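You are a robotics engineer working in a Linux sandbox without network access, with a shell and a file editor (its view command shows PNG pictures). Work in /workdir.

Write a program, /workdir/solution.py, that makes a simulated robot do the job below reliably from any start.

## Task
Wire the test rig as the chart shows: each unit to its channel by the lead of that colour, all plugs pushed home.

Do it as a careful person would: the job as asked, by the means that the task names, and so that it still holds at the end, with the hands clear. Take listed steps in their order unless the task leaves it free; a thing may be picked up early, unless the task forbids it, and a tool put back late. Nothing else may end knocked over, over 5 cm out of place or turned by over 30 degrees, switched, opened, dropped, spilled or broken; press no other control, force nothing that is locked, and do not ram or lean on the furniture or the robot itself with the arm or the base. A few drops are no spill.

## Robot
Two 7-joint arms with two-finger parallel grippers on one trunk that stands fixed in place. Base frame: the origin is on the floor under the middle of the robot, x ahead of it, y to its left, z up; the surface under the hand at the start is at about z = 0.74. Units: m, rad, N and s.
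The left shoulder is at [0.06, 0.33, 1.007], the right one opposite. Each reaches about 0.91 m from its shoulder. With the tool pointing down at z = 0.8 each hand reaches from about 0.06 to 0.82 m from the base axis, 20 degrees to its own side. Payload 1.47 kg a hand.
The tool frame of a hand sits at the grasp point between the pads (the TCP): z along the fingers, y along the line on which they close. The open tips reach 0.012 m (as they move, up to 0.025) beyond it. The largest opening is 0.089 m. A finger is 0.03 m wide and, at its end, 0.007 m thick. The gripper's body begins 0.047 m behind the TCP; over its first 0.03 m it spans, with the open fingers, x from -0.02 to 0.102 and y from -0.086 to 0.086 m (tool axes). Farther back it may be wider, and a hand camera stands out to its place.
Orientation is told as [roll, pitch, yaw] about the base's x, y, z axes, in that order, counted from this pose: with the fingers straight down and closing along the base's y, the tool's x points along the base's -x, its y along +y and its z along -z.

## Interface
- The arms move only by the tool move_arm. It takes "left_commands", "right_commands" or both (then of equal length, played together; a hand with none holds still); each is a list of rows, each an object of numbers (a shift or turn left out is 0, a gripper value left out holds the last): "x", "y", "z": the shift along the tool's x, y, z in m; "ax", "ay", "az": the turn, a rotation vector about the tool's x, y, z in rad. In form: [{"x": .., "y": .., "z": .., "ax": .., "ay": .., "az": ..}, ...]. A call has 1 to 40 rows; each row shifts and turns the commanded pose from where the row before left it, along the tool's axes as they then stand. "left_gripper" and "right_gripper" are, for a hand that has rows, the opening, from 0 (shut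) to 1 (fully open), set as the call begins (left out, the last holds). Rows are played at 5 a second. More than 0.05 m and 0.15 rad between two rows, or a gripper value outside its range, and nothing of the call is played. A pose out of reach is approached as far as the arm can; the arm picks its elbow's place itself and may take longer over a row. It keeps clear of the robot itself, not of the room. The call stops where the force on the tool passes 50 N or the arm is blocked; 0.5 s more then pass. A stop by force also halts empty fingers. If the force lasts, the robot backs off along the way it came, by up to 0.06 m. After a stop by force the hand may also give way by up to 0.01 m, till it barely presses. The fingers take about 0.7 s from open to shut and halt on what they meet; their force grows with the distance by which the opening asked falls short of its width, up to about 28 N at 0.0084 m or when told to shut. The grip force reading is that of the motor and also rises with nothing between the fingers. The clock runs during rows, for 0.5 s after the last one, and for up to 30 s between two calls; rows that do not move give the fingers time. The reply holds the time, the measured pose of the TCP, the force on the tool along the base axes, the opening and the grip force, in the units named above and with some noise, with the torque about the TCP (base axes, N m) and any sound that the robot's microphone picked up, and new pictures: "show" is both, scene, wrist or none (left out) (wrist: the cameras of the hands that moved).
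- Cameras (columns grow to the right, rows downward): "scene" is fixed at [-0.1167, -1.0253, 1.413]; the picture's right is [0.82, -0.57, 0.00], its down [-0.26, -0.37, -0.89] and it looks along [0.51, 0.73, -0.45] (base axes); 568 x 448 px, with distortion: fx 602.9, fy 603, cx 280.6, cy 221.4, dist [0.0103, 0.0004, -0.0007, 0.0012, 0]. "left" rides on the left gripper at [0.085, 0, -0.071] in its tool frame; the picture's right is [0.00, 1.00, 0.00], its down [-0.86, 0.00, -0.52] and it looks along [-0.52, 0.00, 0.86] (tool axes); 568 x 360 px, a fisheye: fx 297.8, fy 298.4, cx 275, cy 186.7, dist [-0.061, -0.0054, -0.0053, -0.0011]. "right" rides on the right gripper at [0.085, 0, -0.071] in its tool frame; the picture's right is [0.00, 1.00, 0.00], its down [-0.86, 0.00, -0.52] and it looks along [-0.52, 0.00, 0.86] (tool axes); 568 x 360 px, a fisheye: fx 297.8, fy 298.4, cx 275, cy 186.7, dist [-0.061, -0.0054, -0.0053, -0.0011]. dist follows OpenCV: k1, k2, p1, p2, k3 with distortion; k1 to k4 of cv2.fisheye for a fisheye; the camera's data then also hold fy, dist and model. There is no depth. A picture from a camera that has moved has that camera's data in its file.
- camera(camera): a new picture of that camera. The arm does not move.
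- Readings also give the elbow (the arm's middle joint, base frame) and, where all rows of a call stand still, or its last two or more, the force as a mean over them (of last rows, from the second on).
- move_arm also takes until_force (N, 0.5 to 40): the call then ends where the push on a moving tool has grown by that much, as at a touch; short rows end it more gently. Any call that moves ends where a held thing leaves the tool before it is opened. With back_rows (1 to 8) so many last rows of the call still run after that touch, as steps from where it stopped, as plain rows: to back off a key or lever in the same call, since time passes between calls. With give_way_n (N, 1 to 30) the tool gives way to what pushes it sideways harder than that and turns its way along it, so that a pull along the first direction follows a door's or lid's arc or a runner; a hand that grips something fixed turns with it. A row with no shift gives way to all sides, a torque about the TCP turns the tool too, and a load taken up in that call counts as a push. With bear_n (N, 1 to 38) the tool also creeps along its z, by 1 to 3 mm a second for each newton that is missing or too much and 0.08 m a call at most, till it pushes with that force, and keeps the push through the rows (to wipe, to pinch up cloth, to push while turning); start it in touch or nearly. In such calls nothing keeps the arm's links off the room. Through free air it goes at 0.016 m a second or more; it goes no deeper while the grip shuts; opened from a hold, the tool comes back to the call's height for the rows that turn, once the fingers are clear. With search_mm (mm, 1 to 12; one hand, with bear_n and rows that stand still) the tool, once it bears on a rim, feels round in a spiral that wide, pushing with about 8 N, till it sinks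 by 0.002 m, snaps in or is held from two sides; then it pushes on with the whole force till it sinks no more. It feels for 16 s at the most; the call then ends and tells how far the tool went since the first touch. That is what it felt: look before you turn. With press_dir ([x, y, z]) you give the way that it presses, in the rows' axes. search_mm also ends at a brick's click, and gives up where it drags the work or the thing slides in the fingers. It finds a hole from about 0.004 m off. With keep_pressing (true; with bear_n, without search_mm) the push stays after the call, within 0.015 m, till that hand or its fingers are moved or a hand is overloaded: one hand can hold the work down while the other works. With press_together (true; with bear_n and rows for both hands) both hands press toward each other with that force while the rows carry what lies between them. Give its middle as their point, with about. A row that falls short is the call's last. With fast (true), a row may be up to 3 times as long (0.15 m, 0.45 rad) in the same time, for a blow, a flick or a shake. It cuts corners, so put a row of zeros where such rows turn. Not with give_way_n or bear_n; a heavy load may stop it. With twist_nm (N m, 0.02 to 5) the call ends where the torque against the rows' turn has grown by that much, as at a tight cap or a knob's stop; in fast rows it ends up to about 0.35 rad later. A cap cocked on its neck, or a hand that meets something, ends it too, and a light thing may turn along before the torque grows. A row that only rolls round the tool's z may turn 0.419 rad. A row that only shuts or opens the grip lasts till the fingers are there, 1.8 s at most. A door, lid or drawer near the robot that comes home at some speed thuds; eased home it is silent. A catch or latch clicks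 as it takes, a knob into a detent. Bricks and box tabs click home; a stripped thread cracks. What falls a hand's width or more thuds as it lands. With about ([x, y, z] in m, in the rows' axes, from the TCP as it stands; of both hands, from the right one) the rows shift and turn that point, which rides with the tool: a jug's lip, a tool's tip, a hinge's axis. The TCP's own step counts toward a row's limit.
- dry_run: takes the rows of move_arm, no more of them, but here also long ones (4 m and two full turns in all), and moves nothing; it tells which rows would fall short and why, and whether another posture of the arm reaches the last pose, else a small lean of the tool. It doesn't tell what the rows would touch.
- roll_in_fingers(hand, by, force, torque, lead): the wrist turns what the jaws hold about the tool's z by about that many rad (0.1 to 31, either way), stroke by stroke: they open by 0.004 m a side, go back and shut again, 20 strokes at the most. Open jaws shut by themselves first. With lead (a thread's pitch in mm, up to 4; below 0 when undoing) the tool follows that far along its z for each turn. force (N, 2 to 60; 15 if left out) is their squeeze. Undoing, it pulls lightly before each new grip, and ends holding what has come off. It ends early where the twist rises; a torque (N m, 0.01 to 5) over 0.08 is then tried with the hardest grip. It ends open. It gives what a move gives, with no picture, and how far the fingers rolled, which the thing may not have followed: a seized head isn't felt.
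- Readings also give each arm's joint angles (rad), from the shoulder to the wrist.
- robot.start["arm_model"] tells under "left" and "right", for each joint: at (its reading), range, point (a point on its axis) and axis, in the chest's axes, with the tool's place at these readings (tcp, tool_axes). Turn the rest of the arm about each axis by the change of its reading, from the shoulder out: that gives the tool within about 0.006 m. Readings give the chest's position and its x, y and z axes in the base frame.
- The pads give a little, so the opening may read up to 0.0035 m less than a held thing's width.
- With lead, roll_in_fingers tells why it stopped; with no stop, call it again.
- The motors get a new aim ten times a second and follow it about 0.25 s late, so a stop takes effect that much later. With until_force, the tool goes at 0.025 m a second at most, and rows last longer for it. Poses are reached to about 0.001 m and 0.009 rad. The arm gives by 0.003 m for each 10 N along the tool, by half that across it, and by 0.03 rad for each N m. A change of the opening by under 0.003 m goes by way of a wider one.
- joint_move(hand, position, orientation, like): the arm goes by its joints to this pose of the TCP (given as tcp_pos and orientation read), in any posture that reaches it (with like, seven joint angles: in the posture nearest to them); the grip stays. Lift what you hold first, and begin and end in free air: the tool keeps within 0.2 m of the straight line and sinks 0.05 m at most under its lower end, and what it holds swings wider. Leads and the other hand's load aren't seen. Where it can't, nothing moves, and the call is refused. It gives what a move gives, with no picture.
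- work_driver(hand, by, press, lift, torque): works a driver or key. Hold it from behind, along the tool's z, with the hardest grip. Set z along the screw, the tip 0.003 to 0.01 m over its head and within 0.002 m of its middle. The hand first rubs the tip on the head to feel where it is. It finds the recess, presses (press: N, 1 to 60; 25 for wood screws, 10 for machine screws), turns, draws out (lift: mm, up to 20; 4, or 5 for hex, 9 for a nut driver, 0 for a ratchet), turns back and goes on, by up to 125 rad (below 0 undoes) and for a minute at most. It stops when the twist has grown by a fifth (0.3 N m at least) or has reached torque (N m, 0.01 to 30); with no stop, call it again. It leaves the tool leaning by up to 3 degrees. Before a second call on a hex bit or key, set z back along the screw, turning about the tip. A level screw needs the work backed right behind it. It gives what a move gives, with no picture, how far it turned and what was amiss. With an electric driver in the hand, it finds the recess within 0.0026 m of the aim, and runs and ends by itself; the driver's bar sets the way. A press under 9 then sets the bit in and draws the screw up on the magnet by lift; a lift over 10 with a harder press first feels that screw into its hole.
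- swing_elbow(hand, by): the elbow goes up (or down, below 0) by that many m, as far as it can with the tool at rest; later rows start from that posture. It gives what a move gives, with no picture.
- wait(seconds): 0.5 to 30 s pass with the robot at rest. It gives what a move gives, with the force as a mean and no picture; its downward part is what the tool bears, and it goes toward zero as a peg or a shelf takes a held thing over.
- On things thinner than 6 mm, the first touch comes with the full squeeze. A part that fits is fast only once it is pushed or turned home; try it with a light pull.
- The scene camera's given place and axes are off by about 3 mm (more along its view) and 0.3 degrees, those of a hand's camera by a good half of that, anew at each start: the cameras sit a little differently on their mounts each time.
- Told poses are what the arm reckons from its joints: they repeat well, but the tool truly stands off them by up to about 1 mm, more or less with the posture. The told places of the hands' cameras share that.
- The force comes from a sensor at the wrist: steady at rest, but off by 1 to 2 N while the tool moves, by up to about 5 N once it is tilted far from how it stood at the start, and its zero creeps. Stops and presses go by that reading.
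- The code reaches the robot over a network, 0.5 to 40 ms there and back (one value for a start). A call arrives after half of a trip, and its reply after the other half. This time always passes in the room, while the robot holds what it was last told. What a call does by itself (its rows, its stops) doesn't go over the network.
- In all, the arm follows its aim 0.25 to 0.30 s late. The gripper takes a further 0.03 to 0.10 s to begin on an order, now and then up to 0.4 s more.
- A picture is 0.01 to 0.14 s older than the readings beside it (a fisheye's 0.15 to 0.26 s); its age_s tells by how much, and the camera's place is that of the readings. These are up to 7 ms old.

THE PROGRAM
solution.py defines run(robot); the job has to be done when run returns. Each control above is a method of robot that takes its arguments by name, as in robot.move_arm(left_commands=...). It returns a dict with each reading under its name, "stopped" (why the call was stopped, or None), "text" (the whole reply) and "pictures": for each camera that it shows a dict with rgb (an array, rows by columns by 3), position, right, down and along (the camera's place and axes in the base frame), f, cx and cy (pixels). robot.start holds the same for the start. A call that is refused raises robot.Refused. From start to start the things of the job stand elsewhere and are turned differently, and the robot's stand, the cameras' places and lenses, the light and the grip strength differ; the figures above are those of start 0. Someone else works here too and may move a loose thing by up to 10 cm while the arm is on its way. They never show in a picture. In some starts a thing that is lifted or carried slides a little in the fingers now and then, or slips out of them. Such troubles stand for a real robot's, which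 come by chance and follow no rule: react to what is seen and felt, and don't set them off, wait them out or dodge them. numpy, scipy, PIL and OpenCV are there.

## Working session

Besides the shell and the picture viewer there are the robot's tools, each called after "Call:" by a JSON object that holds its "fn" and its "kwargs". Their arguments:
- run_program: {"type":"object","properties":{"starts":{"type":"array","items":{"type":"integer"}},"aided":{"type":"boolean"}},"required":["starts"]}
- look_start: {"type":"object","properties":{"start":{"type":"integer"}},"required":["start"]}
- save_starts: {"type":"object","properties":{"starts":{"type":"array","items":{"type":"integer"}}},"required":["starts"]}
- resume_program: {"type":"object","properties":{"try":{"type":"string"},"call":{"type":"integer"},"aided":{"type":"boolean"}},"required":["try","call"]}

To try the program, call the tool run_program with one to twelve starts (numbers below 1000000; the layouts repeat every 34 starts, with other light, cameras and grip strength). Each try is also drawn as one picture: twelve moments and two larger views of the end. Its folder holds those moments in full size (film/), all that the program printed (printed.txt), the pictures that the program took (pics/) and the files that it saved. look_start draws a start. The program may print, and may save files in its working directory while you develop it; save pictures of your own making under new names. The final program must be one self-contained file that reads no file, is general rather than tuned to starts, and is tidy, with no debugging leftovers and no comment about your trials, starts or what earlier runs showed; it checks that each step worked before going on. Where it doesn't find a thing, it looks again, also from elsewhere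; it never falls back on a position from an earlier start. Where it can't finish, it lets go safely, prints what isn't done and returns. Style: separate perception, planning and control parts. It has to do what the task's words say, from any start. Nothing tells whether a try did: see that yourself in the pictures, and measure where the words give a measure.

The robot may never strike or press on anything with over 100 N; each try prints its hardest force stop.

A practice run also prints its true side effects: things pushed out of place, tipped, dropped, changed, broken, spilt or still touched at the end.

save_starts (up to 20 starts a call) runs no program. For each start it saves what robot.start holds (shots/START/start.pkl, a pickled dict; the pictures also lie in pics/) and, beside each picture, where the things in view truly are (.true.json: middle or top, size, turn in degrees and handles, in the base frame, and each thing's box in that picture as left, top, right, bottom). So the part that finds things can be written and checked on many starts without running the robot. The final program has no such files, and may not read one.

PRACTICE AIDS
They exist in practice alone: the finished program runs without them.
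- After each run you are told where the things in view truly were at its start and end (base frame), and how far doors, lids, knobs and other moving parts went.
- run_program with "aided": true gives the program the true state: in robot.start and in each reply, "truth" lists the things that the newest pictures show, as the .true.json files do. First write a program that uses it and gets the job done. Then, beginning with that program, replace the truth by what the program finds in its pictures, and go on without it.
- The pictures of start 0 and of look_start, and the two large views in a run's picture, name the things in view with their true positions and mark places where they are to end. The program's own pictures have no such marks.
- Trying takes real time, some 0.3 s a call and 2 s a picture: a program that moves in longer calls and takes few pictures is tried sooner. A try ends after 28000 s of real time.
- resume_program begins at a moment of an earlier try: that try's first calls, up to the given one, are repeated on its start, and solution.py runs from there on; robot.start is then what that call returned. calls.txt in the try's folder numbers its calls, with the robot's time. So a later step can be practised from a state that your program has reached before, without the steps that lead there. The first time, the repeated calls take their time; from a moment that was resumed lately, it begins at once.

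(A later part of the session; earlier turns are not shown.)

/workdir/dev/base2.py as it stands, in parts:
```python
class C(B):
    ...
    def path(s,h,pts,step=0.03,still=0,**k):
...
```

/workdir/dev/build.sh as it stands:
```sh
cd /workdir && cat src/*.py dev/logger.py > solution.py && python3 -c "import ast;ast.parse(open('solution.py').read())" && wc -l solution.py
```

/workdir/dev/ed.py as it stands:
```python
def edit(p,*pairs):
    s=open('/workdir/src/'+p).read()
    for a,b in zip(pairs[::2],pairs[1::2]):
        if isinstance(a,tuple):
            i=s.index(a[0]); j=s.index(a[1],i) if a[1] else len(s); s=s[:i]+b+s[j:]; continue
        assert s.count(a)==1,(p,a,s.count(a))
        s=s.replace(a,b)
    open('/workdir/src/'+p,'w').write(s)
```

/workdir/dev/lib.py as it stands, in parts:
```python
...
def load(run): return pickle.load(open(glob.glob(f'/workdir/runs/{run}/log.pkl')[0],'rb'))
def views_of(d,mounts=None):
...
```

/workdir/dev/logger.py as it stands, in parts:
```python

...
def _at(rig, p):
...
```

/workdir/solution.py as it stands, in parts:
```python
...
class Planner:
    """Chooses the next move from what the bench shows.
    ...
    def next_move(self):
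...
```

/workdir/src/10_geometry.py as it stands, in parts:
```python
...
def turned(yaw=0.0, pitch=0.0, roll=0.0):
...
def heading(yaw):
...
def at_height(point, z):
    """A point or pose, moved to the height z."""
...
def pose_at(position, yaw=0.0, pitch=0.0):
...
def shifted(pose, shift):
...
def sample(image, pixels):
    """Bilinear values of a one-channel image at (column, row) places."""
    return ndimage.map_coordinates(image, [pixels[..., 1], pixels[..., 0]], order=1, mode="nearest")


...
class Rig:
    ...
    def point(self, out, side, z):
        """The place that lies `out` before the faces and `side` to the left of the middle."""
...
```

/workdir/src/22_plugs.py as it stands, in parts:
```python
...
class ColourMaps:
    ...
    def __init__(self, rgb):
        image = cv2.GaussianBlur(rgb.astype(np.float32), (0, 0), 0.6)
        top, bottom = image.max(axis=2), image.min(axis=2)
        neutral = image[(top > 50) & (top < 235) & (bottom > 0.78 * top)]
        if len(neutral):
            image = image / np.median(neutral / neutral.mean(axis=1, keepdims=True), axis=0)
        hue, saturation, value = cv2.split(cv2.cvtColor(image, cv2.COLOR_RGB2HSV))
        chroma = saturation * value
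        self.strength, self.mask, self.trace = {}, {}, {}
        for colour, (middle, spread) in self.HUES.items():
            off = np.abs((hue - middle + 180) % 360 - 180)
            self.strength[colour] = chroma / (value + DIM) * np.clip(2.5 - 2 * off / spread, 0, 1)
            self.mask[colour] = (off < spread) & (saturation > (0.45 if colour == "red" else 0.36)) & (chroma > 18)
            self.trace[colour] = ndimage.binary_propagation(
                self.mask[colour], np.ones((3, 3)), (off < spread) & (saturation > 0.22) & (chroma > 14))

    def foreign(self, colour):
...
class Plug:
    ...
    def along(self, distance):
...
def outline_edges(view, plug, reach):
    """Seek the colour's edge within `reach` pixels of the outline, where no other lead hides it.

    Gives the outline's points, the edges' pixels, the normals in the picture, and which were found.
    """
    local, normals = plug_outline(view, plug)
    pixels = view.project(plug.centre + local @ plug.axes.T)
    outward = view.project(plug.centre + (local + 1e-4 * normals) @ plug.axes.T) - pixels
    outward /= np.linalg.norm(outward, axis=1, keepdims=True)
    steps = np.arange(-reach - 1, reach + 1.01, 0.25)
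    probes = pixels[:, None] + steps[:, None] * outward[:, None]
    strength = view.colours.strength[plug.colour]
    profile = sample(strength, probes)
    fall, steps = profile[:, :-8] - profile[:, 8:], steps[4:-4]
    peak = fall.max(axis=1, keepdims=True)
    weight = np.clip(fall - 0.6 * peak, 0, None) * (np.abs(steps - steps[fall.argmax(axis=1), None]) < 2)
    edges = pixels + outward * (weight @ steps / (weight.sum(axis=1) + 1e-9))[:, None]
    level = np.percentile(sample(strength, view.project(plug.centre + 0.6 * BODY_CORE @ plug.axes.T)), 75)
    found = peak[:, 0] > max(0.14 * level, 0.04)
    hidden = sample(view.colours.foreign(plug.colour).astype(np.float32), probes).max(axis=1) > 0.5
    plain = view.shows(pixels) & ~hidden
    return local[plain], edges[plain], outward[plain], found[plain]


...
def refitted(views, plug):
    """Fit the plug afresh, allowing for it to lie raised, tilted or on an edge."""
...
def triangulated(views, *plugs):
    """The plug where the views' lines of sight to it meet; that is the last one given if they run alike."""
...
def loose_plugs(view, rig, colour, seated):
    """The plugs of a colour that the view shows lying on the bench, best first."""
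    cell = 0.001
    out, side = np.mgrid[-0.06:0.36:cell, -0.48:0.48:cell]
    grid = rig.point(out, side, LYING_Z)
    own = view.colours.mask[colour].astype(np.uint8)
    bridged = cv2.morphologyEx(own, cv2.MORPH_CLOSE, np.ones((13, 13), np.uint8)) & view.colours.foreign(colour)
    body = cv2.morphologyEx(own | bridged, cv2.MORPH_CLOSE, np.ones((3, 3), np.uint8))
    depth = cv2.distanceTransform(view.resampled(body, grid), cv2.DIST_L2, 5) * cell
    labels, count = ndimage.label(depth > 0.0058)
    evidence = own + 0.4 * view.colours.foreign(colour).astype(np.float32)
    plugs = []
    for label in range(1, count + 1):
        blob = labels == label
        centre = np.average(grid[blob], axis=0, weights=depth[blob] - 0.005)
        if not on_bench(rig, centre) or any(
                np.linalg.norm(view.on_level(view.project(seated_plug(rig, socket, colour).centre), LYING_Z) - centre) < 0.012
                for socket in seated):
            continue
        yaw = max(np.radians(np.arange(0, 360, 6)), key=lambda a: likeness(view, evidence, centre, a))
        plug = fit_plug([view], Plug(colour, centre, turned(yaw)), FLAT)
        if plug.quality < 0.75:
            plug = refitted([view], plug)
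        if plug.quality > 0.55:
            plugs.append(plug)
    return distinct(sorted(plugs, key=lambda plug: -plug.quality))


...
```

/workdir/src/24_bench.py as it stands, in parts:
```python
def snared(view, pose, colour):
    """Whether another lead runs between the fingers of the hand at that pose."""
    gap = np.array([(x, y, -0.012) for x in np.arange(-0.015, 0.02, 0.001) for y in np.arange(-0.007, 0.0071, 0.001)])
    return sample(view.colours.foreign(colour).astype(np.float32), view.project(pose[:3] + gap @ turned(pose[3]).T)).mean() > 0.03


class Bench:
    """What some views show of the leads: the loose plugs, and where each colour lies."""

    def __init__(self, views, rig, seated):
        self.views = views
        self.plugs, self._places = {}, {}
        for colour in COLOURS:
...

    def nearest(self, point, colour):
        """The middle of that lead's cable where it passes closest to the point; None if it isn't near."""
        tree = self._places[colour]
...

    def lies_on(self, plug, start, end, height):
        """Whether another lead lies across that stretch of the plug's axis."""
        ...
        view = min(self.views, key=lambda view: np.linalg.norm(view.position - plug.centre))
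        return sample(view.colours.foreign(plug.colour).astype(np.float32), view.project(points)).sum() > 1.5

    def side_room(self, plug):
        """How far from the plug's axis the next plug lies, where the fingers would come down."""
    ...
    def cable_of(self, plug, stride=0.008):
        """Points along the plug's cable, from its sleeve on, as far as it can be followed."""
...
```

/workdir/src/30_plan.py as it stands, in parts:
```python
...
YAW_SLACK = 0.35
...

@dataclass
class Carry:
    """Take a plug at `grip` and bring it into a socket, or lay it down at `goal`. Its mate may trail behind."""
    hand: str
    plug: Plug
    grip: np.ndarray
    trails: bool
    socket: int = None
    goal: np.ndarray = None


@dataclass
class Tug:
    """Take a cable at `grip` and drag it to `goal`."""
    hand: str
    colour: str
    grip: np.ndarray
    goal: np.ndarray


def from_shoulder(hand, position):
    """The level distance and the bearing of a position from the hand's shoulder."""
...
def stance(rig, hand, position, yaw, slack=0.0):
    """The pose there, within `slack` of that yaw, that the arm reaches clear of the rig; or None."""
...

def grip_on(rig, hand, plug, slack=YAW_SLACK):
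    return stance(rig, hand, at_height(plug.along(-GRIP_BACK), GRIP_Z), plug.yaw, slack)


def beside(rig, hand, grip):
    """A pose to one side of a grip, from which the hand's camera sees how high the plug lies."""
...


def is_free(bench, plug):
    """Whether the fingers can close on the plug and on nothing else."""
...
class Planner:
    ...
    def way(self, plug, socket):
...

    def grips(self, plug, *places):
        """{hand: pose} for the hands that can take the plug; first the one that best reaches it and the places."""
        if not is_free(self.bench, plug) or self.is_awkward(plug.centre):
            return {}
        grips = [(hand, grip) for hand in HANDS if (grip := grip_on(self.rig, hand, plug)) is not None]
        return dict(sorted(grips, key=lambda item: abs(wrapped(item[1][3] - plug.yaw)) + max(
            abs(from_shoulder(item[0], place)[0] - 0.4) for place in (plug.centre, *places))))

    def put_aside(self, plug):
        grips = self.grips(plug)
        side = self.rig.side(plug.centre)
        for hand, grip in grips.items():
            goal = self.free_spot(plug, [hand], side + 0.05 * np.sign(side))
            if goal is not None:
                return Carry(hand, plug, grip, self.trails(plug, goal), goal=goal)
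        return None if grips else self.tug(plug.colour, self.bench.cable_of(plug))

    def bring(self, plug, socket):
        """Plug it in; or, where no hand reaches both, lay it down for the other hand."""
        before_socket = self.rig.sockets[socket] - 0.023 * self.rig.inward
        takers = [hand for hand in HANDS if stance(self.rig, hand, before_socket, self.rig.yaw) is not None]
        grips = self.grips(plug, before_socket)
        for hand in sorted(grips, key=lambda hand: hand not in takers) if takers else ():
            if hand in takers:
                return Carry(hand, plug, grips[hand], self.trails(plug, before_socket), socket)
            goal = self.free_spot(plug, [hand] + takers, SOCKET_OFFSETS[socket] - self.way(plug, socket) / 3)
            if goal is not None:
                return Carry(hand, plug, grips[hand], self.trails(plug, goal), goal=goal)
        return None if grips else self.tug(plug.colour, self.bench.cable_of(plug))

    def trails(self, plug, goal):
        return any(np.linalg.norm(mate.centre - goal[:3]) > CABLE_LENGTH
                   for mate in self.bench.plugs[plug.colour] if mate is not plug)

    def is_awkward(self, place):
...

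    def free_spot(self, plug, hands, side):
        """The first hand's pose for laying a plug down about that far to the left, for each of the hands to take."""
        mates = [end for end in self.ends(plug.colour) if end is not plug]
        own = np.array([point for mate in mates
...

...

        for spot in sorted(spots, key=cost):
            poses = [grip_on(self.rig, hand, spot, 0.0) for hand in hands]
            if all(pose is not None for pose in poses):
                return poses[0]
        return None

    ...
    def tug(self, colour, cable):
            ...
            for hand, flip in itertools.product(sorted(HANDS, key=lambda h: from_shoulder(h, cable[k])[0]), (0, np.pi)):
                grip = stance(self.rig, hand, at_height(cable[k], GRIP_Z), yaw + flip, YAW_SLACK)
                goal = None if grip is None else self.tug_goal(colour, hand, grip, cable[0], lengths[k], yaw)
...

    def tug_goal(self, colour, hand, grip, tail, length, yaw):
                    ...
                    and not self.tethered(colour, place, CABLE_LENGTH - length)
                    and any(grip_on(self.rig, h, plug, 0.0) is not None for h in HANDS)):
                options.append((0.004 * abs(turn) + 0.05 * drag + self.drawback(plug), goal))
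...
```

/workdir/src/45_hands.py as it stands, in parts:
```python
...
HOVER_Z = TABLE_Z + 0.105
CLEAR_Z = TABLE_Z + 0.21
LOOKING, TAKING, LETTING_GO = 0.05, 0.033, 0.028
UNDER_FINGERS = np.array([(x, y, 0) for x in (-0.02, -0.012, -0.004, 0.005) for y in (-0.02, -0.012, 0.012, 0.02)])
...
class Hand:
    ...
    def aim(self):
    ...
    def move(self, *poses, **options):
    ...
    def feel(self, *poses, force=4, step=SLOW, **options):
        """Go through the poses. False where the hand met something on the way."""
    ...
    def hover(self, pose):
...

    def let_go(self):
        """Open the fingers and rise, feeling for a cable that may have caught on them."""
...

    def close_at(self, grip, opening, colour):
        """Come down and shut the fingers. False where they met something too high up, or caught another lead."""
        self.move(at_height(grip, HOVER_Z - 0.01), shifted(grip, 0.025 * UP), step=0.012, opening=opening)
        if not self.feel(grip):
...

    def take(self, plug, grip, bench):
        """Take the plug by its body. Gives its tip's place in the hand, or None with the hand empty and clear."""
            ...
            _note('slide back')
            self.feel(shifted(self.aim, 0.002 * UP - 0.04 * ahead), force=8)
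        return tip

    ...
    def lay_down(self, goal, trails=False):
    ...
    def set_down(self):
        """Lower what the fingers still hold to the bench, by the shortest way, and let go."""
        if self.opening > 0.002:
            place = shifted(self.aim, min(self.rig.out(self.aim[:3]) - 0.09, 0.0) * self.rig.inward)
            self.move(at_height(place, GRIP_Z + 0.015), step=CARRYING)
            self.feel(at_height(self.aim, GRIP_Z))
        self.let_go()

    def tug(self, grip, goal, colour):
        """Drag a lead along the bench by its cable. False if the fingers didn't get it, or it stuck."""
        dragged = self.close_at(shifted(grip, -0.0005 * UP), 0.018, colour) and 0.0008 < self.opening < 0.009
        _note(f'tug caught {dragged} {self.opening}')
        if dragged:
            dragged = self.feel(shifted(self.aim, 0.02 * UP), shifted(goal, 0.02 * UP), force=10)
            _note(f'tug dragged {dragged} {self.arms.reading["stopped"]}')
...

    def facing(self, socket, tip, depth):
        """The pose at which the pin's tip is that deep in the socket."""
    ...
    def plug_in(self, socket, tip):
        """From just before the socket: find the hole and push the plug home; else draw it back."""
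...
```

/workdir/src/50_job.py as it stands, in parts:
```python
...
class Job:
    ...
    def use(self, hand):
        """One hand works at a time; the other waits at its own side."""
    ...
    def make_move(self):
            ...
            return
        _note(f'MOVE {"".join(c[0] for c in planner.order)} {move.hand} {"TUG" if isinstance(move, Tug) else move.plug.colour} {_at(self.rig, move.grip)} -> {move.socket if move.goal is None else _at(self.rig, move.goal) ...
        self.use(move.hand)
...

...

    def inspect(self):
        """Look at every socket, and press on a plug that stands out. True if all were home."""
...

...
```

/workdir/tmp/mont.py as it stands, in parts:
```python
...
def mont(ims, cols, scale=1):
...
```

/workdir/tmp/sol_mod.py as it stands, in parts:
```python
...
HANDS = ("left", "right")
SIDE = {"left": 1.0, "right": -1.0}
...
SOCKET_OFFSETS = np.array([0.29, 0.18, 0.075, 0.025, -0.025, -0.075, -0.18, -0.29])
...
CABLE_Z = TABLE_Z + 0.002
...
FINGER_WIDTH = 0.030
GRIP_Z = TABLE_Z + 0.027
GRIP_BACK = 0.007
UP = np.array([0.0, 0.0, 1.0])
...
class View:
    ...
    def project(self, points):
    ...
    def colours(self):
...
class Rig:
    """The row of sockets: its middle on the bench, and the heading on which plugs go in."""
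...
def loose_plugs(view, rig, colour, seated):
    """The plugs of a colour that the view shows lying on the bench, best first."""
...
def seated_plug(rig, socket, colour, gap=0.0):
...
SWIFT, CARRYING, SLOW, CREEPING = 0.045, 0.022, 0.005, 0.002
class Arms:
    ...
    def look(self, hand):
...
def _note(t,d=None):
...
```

View /workdir/tmp/a.png

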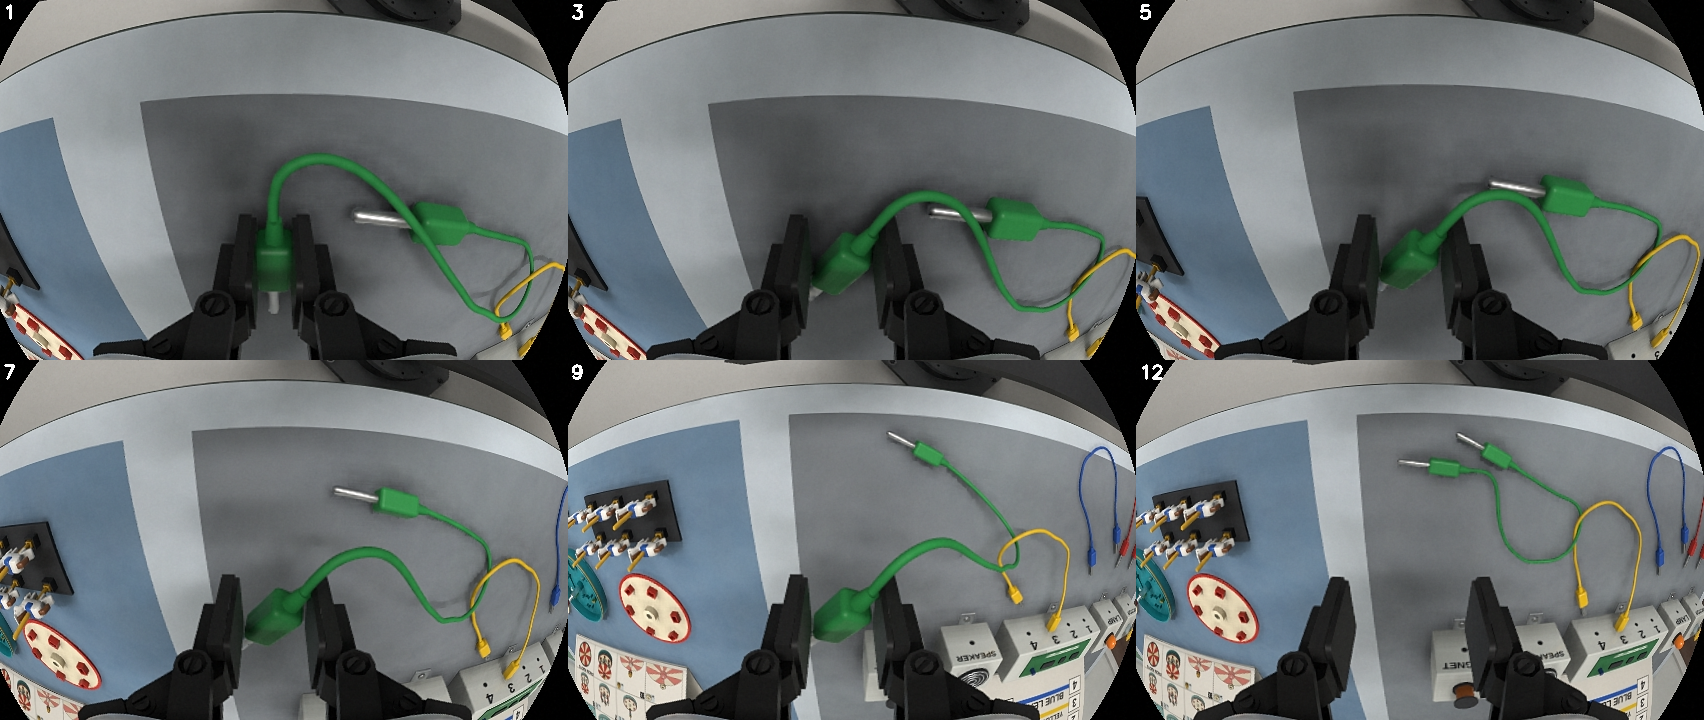

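```bash
cd /workdir && python3 tmp/calls.py 014_start11 200 208 | cut -c1-110; python3 tmp/calls.py 014_start11 256 269 | cut -c1-110;  python3 tmp/calls.py 014_start11 486 494 | cut -c1-110; python3 - <<'E'
import sys; sys.path.insert(0,'/workdir/dev')
from lib import *
d=load('014_start11'); print(d['log'][203][2]['stopped'])
ims=[]
for run,idx in (('014_start5',(200,)),('014_start11',(453,))):
    d=load(run); o,y,m=[x for n,t,x in d['notes'] if t=='rig'][0]; V=views_of(d,m); rig=Rig(o[0],o[1],y)
    for i in idx:
        v=V[i]; print([(p.centre,p.quality) for p in loose_plugs(v,rig,'green',[])], v.project(seated_plug(rig,0,'green').centre))
        real=sol_mod.fit_plug
        def spy(*a,**k):
            p=real(*a,**k); print('   fit',a[1].centre,round(a[1].yaw,2),'->',p.centre,round(p.yaw,2),p.quality); return p
        sol_mod.fit_plug=spy; loose_plugs(v,rig,'green',[]); sol_mod.fit_plug=real
        ims+= [v.rgb[...,::-1].copy(), np.dstack([v.colours.mask['green'].astype(np.uint8)*255]*3)]
cv2.imwrite('/workdir/tmp/a.png',mont(ims,2))
E
```

```text
200 311.5 move_ left push_home/feel [0.487, -0.1702, 0.7987] [-18.8, 7.3, 8.1] 0.0153  {'heard': 'snap'}
201 312.9 move_ left let_go/grip [0.487, -0.1701, 0.7987] [0.4, 0.1, -0.2] 0.0279  
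202 314.0 move_ left carry/let_go [0.4922, -0.1695, 0.839] [-6.1, 0.3, -5.9] 0.0279  
203 314.9 move_ left let_go/feel [0.4923, -0.1696, 0.8398] [-0.8, -0.1, 0.7] 0.0279 stopped in row 2 (left han
204 315.7 move_ left carry/let_go [0.4921, -0.1695, 0.84] [-5.6, -0.7, -3.7] 0.0279  
205 316.7 move_ left let_go/feel [0.4923, -0.1696, 0.84] [-0.8, 0.1, 0.7] 0.0279 stopped in row 2 (left hand):
206 317.4 move_ left carry/let_go [0.4921, -0.1696, 0.8401] [-6.2, 0.6, -3.7] 0.0279  
207 322.6 move_ left let_go/feel [0.5007, -0.1684, 0.9561] [0.0, 0.0, 0.0] 0.0279  
208 325.1 joint left look_over/unwind [0.3863, 0.0103, 1.0504] [-0.1, -0.3, 0.3] 0.0279  
257 407.9 move_ left carry/carry [0.4434, 0.3001, 0.7999] [-0.1, -1.0, -0.5] 0.0192  
259 408.8 move_ left carry/plug_in [0.449, 0.3006, 0.7995] [0.1, -1.0, -0.4] 0.0192  
260 411.0 move_ left plug_in/feel [0.4643, 0.3006, 0.7997] [-0.4, -1.9, -1.5] 0.0153  
261 414.9 move_ left push_home/feel [0.4862, 0.3001, 0.798] [-19.4, -1.4, 5.7] 0.0147  {'heard': 'snap'}
262 416.7 move_ left let_go/grip [0.4863, 0.3002, 0.798] [0.0, -0.1, 0.3] 0.0279  
263 417.9 move_ left carry/let_go [0.4921, 0.3004, 0.8405] [-5.9, -0.4, -4.4] 0.0279  
264 418.8 move_ left let_go/feel [0.4928, 0.301, 0.8431] [-0.1, 0.0, 1.8] 0.0279 stopped in row 2 (left hand):
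265 419.7 move_ left carry/let_go [0.4957, 0.3001, 0.8439] [0.1, -0.1, 0.5] 0.0279  
266 421.5 move_ left let_go/feel [0.4958, 0.3005, 0.8432] [0.5, -0.7, -0.1] 0.0279 stopped in row 1 (left hand
267 422.2 move_ left carry/let_go [0.4957, 0.3007, 0.8447] [0.0, 0.3, -0.5] 0.0279  
268 427.2 move_ left let_go/feel [0.4962, 0.3004, 0.9496] [0.0, -0.5, -0.3] 0.0279  
269 429.9 joint left look_over/unwind [0.3866, 0.0101, 1.0499] [0.0, -0.5, 0.0] 0.0279  
486 817.4 move_ left push_home/feel [0.4864, 0.084, 0.8002] [0.8, 0.7, -1.7] 0.0153 stopped in row 11 (left ha
487 818.4 move_ left let_go/grip [0.4863, 0.0843, 0.8001] [-0.1, 1.5, -0.3] 0.0276  
488 819.5 move_ left carry/let_go [0.4854, 0.0864, 0.8441] [-1.5, 4.7, -2.5] 0.0276  
489 821.7 move_ left let_go/feel [0.483, 0.0902, 0.8694] [-0.8, 3.1, -3.0] 0.0273 stopped in row 8 (left hand)
490 822.7 move_ left carry/let_go [0.4877, 0.0819, 0.8466] [0.1, 1.4, -0.7] 0.0279  
491 824.9 move_ left let_go/feel [0.4843, 0.0869, 0.8725] [-0.7, 2.9, -2.7] 0.0273 stopped in row 8 (left hand
492 826.0 move_ left carry/let_go [0.4872, 0.0822, 0.8466] [0.3, 0.6, -0.3] 0.0279  
493 830.7 move_ left let_go/feel [0.4858, 0.0841, 0.9499] [0.7, 0.2, -0.6] 0.0279  
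494 834.3 move_ left inspect/look_from [0.4755, 0.2461, 0.9091] [0.9, 0.1, -0.6] 0.0888  
stopped in row 2 (left hand): the force on the tool changed by as much as was asked; the commanded pose now lies on the row's line, as far along as the tool got
[] [ 430.8516 -174.8843]
[] [333.4213 -47.8613]
```

View /workdir/tmp/a.png

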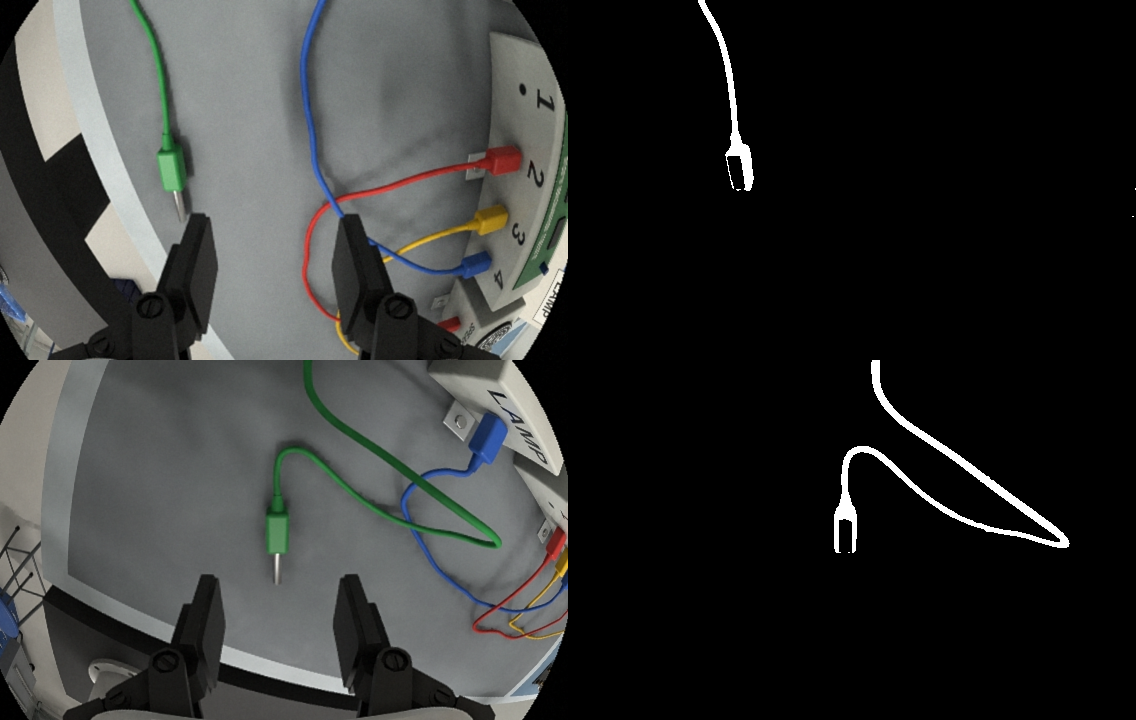

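```bash
cd /workdir && python3 - <<'E'
import sys; sys.path.insert(0,'/workdir/dev')
from ed import edit
edit('22_plugs.py',"    own = view.colours.mask[colour].astype(np.uint8)\n",
"    own = (view.colours.mask[colour] | ndimage.binary_erosion(view.colours.trace[colour])).astype(np.uint8)\n",
"(saturation > 0.22) & (chroma > 14)","(saturation > 0.22) & (chroma > 14)")
edit('24_bench.py',
("    def nearest(self","    def lies_on"),"",
"class Bench:",'''def cable_under(views, colour, pose):
    """The middle and yaw of that lead's cable where the views have it near the pose, at any height; or None."""
    offsets = np.mgrid[-0.014:0.015:0.002, -0.04:0.04:0.001, 0:0.07:0.002].reshape(3, -1).T
    points = at_height(pose[:3], CABLE_Z) + offsets @ turned(pose[3]).T
    points = points[np.all([sample(view.colours.trace[colour], view.project(points)) > 0.5 for view in views], axis=0)]
    if len(points) < 10:
        return None
    nearest = points[np.linalg.norm(points[:, :2] - pose[:2], axis=1).argmin()]
    stretch = points[np.linalg.norm(points - nearest, axis=1) < FINGER_WIDTH / 2 + 0.003]
    spread = (stretch - stretch.mean(axis=0)) @ turned(pose[3])[:, :2] @ [1, 1j]
    return stretch.mean(axis=0), pose[3] + np.angle((spread ** 2).sum()) / 2


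class Bench:''',
"""    return sample(view.colours.foreign(colour).astype(np.float32), view.project(pose[:3] + gap @ turned(pose[3]).T)).mean() > 0.03""",
"""    return sample(view.colours.foreign(colour), view.project(pose[:3] + gap @ turned(pose[3]).T)).mean() > 0.03""",
"sample(view.colours.foreign(plug.colour).astype(np.float32), view.project(points))","sample(view.colours.foreign(plug.colour), view.project(points))")
edit('22_plugs.py',"sample(view.colours.foreign(plug.colour).astype(np.float32), probes)","sample(view.colours.foreign(plug.colour), probes)")
edit('10_geometry.py',"    return ndimage.map_coordinates(image, [pixels[..., 1], pixels[..., 0]], order=1, mode=\"nearest\")",
"    return ndimage.map_coordinates(image, [pixels[..., 1], pixels[..., 0]], float, order=1, mode=\"nearest\")")

edit('30_plan.py',
('@dataclass\nclass Carry','@dataclass\nclass Tug'),'''@dataclass
class Grip:
    """How a hand takes a plug. Taken backward, the plug can be turned and laid down, but not plugged in."""
    hand: str
    pose: np.ndarray
    backward: bool


@dataclass
class Carry:
    """Take a plug and bring it into a socket, or lay it down at `goal`. Its mate may trail behind."""
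    plug: Plug
    grip: Grip
    trails: bool
    socket: int = None
    goal: np.ndarray = None


''',
("def grip_on(","def beside"),'''def grip_on(rig, hand, plug, backward=False, slack=YAW_SLACK):
    return stance(rig, hand, at_height(plug.along(-GRIP_BACK), GRIP_Z), plug.yaw + np.pi * backward, slack)


''',
("    def grips(self","    def trails(self"),'''    def grips(self, plug, *places):
        """The ways to take the plug; first the forward one whose hand best reaches it and the places."""
        if not is_free(self.bench, plug) or self.is_awkward(plug.centre):
            return []
        grips = [Grip(hand, pose, backward) for hand in HANDS for backward in (False, True)
                 if (pose := grip_on(self.rig, hand, plug, backward)) is not None]
        return sorted(grips, key=lambda grip: grip.backward + abs(np.sin(grip.pose[3] - plug.yaw)) + max(
            abs(from_shoulder(grip.hand, place)[0] - 0.4) for place in (plug.centre, *places)))

    def put_aside(self, plug):
        grips = self.grips(plug)
        side = self.rig.side(plug.centre)
        for grip in grips:
            goal = self.free_spot(plug, grip, side + 0.05 * np.sign(side), [grip.hand])
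            if goal is not None:
                return Carry(plug, grip, self.trails(plug, goal), goal=goal)
        return None if grips else self.tug(plug.colour, self.bench.cable_of(plug))

    def bring(self, plug, socket):
        """Plug it in; or, where no one grip can do that, lay it down for a better one."""
        before_socket = self.rig.sockets[socket] - 0.023 * self.rig.inward
        takers = [hand for hand in HANDS if stance(self.rig, hand, before_socket, self.rig.yaw) is not None]
        grips = self.grips(plug, before_socket)
        for grip in grips:
            if grip.hand in takers and not grip.backward:
                return Carry(plug, grip, self.trails(plug, before_socket), socket)
        for grip in grips if takers else ():
            goal = self.free_spot(plug, grip, SOCKET_OFFSETS[socket] - self.way(plug, socket) / 3, takers)
            if goal is not None:
                return Carry(plug, grip, self.trails(plug, goal), goal=goal)
        return self.tug(plug.colour, self.bench.cable_of(plug))

''',
'''    def free_spot(self, plug, hands, side):
        """The first hand's pose for laying a plug down about that far to the left, for each of the hands to take."""
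''','''    def free_spot(self, plug, grip, side, takers):
        """The pose for laying a plug down about that far to the left, where each of the takers can get it."""
''',
'''            poses = [grip_on(self.rig, hand, spot, 0.0) for hand in hands]
            if all(pose is not None for pose in poses):
                return poses[0]
''','''            pose = grip_on(self.rig, grip.hand, spot, grip.backward, slack=0.0)
            if pose is not None and all(grip_on(self.rig, hand, spot, slack=0.0) is not None for hand in takers):
                return pose
''',
"grip_on(self.rig, h, plug, 0.0)","grip_on(self.rig, h, plug, slack=0.0)")

edit('45_hands.py',
"LOOKING, TAKING, LETTING_GO = 0.05, 0.033, 0.028","LOOKING, TAKING, LETTING_GO, LAYING_DOWN = 0.05, 0.033, 0.028, 0.062",
("    def let_go(self","    def close_at"),'''    def let_go(self, opening=LETTING_GO):
        """Open the fingers and rise. If a cable has caught on them, slacken it and turn out of it."""
        self.arms.grip(self.name, max(opening, self.opening + 0.003))
        place = pose_at(self.pose[:3], self.aim[3])
        self.move(place, at_height(place, HOVER_Z), step=CARRYING)
        for turn in (0.0, 1.5, -0.6, 2.5, 0.0):
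            clear = pose_at(at_height(place[:3], CLEAR_Z), place[3] + SIDE[self.name] * turn)
            if self.feel(clear, force=6) or turn == 0 and not self.arms.reading["stopped"]:
                return
            _note('HOOKED')
            self.move(at_height(place, HOVER_Z), step=CARRYING, opening=LAYING_DOWN)

''',
"self.feel(shifted(self.aim, 0.002 * UP - 0.04 * ahead), force=8)","self.feel(shifted(self.aim, 0.002 * UP - 0.04 * heading(plug.yaw)), force=8)",
'''        """Lower what the fingers still hold to the bench, by the shortest way, and let go."""
''','''        """Lower what the fingers still hold to the bench, and open wide, so that its cable can't wedge it in them."""
''',
'''            self.feel(at_height(self.aim, GRIP_Z))
        self.let_go()
''','''            self.feel(at_height(self.aim, GRIP_Z))
        self.let_go(LAYING_DOWN)
''',
"self.close_at(shifted(grip, -0.0005 * UP), 0.018, colour)","self.close_at(grip, 0.018, colour)",
"self.move(at_height(grip, HOVER_Z - 0.01), shifted(grip, 0.025 * UP), step=0.012, opening=opening)","self.move(at_height(grip, HOVER_Z), shifted(grip, 0.025 * UP), step=0.012, opening=opening)",
"self.feel(shifted(self.aim, 0.02 * UP), shifted(goal, 0.02 * UP), force=10)","self.feel(shifted(self.aim, 0.01 * UP), shifted(goal, 0.02 * UP), force=10)")

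edit('50_job.py',
("        _note(f'MOVE","    def inspect"),'''        _note(f'MOVE {"".join(c[0] for c in planner.order)} ' + (f'{move.hand} TUG {_at(self.rig, move.grip)}' if isinstance(move, Tug) else f'{move.grip.hand} {"BACK" if move.grip.backward else move.plug.colour} {_at(self.rig, move.grip.pose)}') + f' -> {move.socket if move.goal is None else _at(self.rig, move.goal)}')
        if isinstance(move, Tug):
            self.tug(move, planner)
        else:
            self.carry(move, planner)

    def close_look(self, plug, grip):
        """See the plug from beside and from above. Gives plug, pose and bench, or None if it can't be taken there."""
        place, views = beside(self.rig, grip.hand, grip.pose), []
        for _ in range(2):
            views.append(self.hand.hover(place))
            bench = Bench(views[-1:], self.rig, self.seated)
            shift, seen = min(((np.linalg.norm(seen.centre - plug.centre), seen) for seen in bench.plugs[plug.colour]),
                              default=(1.0, None), key=lambda pair: pair[0])
            if shift > 0.03:
                _note('not under the hand')
                return None
            plug = refitted(views, triangulated(views, plug, seen)) if len(views) > 1 else seen
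            place = grip_on(self.rig, grip.hand, plug, grip.backward)
            if place is None:
                return None
        _note(f'hover q {plug.quality:.2f} room {bench.side_room(plug):.3f} free {is_free(bench, plug) and plug.quality > 0.5}', (plug.colour, plug.centre, plug.axes))
        return (plug, place, bench) if plug.quality > 0.5 and is_free(bench, plug) else None

    def carry(self, move, planner):
        self.use(move.grip.hand)
        sight = self.close_look(move.plug, move.grip)
        tip = sight and self.hand.take(*sight)
        if tip is None:
            self.awkward.append(move.plug.centre)
            self.hand.move(at_height(self.hand.aim, CLEAR_Z))
        elif move.socket is None:
            self.hand.lay_down(move.goal, move.trails)
            self.laid.append(move.plug.colour)
        elif not self.hand.carry(self.hand.facing(move.socket, tip, -0.012), move.trails):
            self.hand.set_down()
        elif (self.arms.look(move.grip.hand), _note('before', (move.plug.colour, move.socket, tip))) and self.hand.plug_in(move.socket, tip):
            self.seated[move.socket] = move.plug.colour
            self.hand.let_go()
        else:
            _note(f'INSERT FAILED opening {self.hand.opening}')
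            spot = planner.free_spot(move.plug, move.grip, SOCKET_OFFSETS[move.socket], [move.grip.hand])
            self.hand.lay_down(move.grip.pose if spot is None else spot)

    def tug(self, move, planner):
        self.use(move.hand)
        views = [self.hand.hover(place) for place in (beside(self.rig, move.hand, move.grip), move.grip)]
        cable = cable_under(views + planner.bench.views[:1], move.colour, move.grip)
        pose = cable and grip_on_cable(self.rig, move.hand, *cable)
        _note(f'cable {cable}')
        if pose is None or not self.hand.tug(pose, move.goal, move.colour):
            self.awkward.append(move.grip[:3])
            self.hand.move(at_height(self.hand.aim, CLEAR_Z))

''')
edit('30_plan.py',"def beside(",'''def grip_on_cable(rig, hand, point, yaw):
    return stance(rig, hand, at_height(point, max(GRIP_Z - 0.0005, point[2] + 0.016)), yaw, YAW_SLACK)


def beside(''',
"grip = stance(self.rig, hand, at_height(cable[k], GRIP_Z), yaw + flip, YAW_SLACK)","grip = grip_on_cable(self.rig, hand, cable[k], yaw + flip)")
E
python3 - <<'E'
import sys; sys.path.insert(0,'/workdir/dev')
from lib import *
for run,idx in (('014_start5',(200,222,244)),('014_start11',(451,453))):
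    d=load(run); o,y,m=[x for n,t,x in d['notes'] if t=='rig'][0]; V=views_of(d,m); rig=Rig(o[0],o[1],y)
    for i in idx:
        P=loose_plugs(V[i],rig,'green',[0]); print(run,i,[(p.centre,round(p.yaw,2),round(p.quality,2)) for p in P], [V[i].rgb[tuple(V[i].project(p.centre+[0,0,.007]).astype(int)[::-1])] for p in P])
for a,b in ((285,287),(298,300),(406,408)):
    r=d['log'][b-1][2]; pose=pose_at(r['left_tcp_pos'],r['left_orientation'][2]); print(pose, cable_under([V[a],V[b]],'green',pose))
n=0
for run in sorted(glob.glob('/workdir/runs/013_*')):
    d=load(run.split('/')[-1]); print(run[-8:],[i for i,l in enumerate(d['log']) if 'thud' in str(l[2].get('heard'))],end='; ')
E
```

```text
014_start5 200 [(array([0.369 , 0.0994, 0.7475]), np.float64(-1.76), np.float64(0.99))] [array([128, 189, 132], dtype=uint8)]
014_start5 222 [(array([0.3847, 0.1479, 0.7475]), np.float64(-1.79), np.float64(0.99))] [array([135, 198, 141], dtype=uint8)]
014_start5 244 [(array([0.3983, 0.1973, 0.7475]), np.float64(-1.63), np.float64(1.0))] [array([126, 191, 131], dtype=uint8)]
014_start11 451 [(array([0.3615, 0.2617, 0.7475]), np.float64(-2.66), np.float64(0.97))] [array([ 68, 126,  76], dtype=uint8)]
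014_start11 453 [(array([0.3609, 0.262 , 0.7475]), np.float64(-2.67), np.float64(0.97))] [array([ 91, 139,  95], dtype=uint8)]
[0.4241 0.0666 0.8446 1.227  0.     0.    ] (array([0.415 , 0.0696, 0.7948]), np.float64(1.2660243331695942))
[0.4275 0.0842 0.8446 1.201  0.     0.    ] (array([0.4153, 0.0868, 0.7943]), np.float64(1.378302438065067))
[ 0.341   0.2745  0.8452 -2.428   0.      0.    ] (array([0.3429, 0.2711, 0.7477]), np.float64(-2.288653387203067))
_start11 []; _start19 []; _start23 []; _start28 []; _start30 []; _start33 []; 3_start5 []; 3_start9 []; 
```

```bash
cd /workdir && grep -c "cable_under\|grip_on_cable" src/*.py | tr '\n' ' ' && sh dev/build.sh && python3 -m pyflakes solution.py 2>&1 | head; cat > tmp/plan.py <<'E'
import sys; sys.path.insert(0,'/workdir/dev')
from lib import *
W={'red':(3,6),'yellow':(4,7),'green':(0,2),'blue':(1,5)}
d=load(sys.argv[1]); o,y,m=[x for n,t,x in d['notes'] if t=='rig'][0]; V=views_of(d,m); rig=Rig(o[0],o[1],y)
for n,t,x in d['notes']:
    if t.startswith('bench') and n in map(int,sys.argv[2:]):
        b=Bench([V[n]],rig,x); mv=Planner(rig,W,x,b,[],[]).next_move()
        print(n,sum(map(len,b.plugs.values()))+len(x),mv if not isinstance(mv,Carry) else (mv.plug.colour,mv.grip,mv.socket,mv.goal))
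E
python3 tmp/plan.py 014_start11 21 56 229 271 391 406 449; python3 tmp/plan.py 014_start5 197 219 263
```

```text
src/00_head.py:0 src/10_geometry.py:0 src/20_rig.py:0 src/21_chart.py:0 src/22_plugs.py:0 src/24_bench.py:1 src/30_plan.py:2 src/40_arms.py:0 src/45_hands.py:0 src/50_job.py:2 1432 solution.py
python3.13: No module named pyflakes
21 8 ('green', Grip(hand='right', pose=array([ 0.3989, -0.2304,  0.767 , -0.2166,  0.    ,  0.    ]), backward=False), None, array([ 0.2895, -0.2794,  0.767 ,  0.0003,  0.    ,  0.    ]))
56 8 ('yellow', Grip(hand='right', pose=array([ 0.389 , -0.0206,  0.767 ,  0.4193,  0.    ,  0.    ]), backward=False), 4, None)
229 8 ('green', Grip(hand='right', pose=array([ 0.27  , -0.2426,  0.767 , -2.1618,  0.    ,  0.    ]), backward=False), None, array([0.3043, 0.1206, 0.767 , 0.0003, 0.    , 0.    ]))
271 8 Tug(hand='left', colour='green', grip=array([0.3997, 0.0852, 0.7665, 1.2318, 0.    , 0.    ]), goal=array([0.4384, 0.1311, 0.767 , 1.2318, 0.    , 0.    ]))
391 8 ('green', Grip(hand='right', pose=array([ 0.4324,  0.1373,  0.767 , -1.5414,  0.    ,  0.    ]), backward=False), 2, None)
406 8 ('green', Grip(hand='left', pose=array([0.3409, 0.2368, 0.767 , 1.6629, 0.    , 0.    ]), backward=True), None, array([0.3043, 0.1206, 0.767 , 3.1419, 0.    , 0.    ]))
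449 8 ('green', Grip(hand='left', pose=array([0.3687, 0.2665, 0.767 , 3.6073, 0.    , 0.    ]), backward=False), 2, None)
197 8 ('green', Grip(hand='right', pose=array([ 0.3707,  0.1064,  0.767 , -1.7687,  0.    ,  0.    ]), backward=False), None, array([0.3898, 0.1198, 0.767 , 0.0003, 0.    , 0.    ]))
219 8 ('green', Grip(hand='right', pose=array([ 0.3866,  0.1555,  0.767 , -1.798 ,  0.    ,  0.    ]), backward=False), None, array([0.3898, 0.1398, 0.767 , 0.0003, 0.    , 0.    ]))
263 8 ('green', Grip(hand='left', pose=array([0.3689, 0.2382, 0.767 , 1.8737, 0.    , 0.    ]), backward=True), None, array([0.3898, 0.1698, 0.767 , 3.1419, 0.    , 0.    ]))
```

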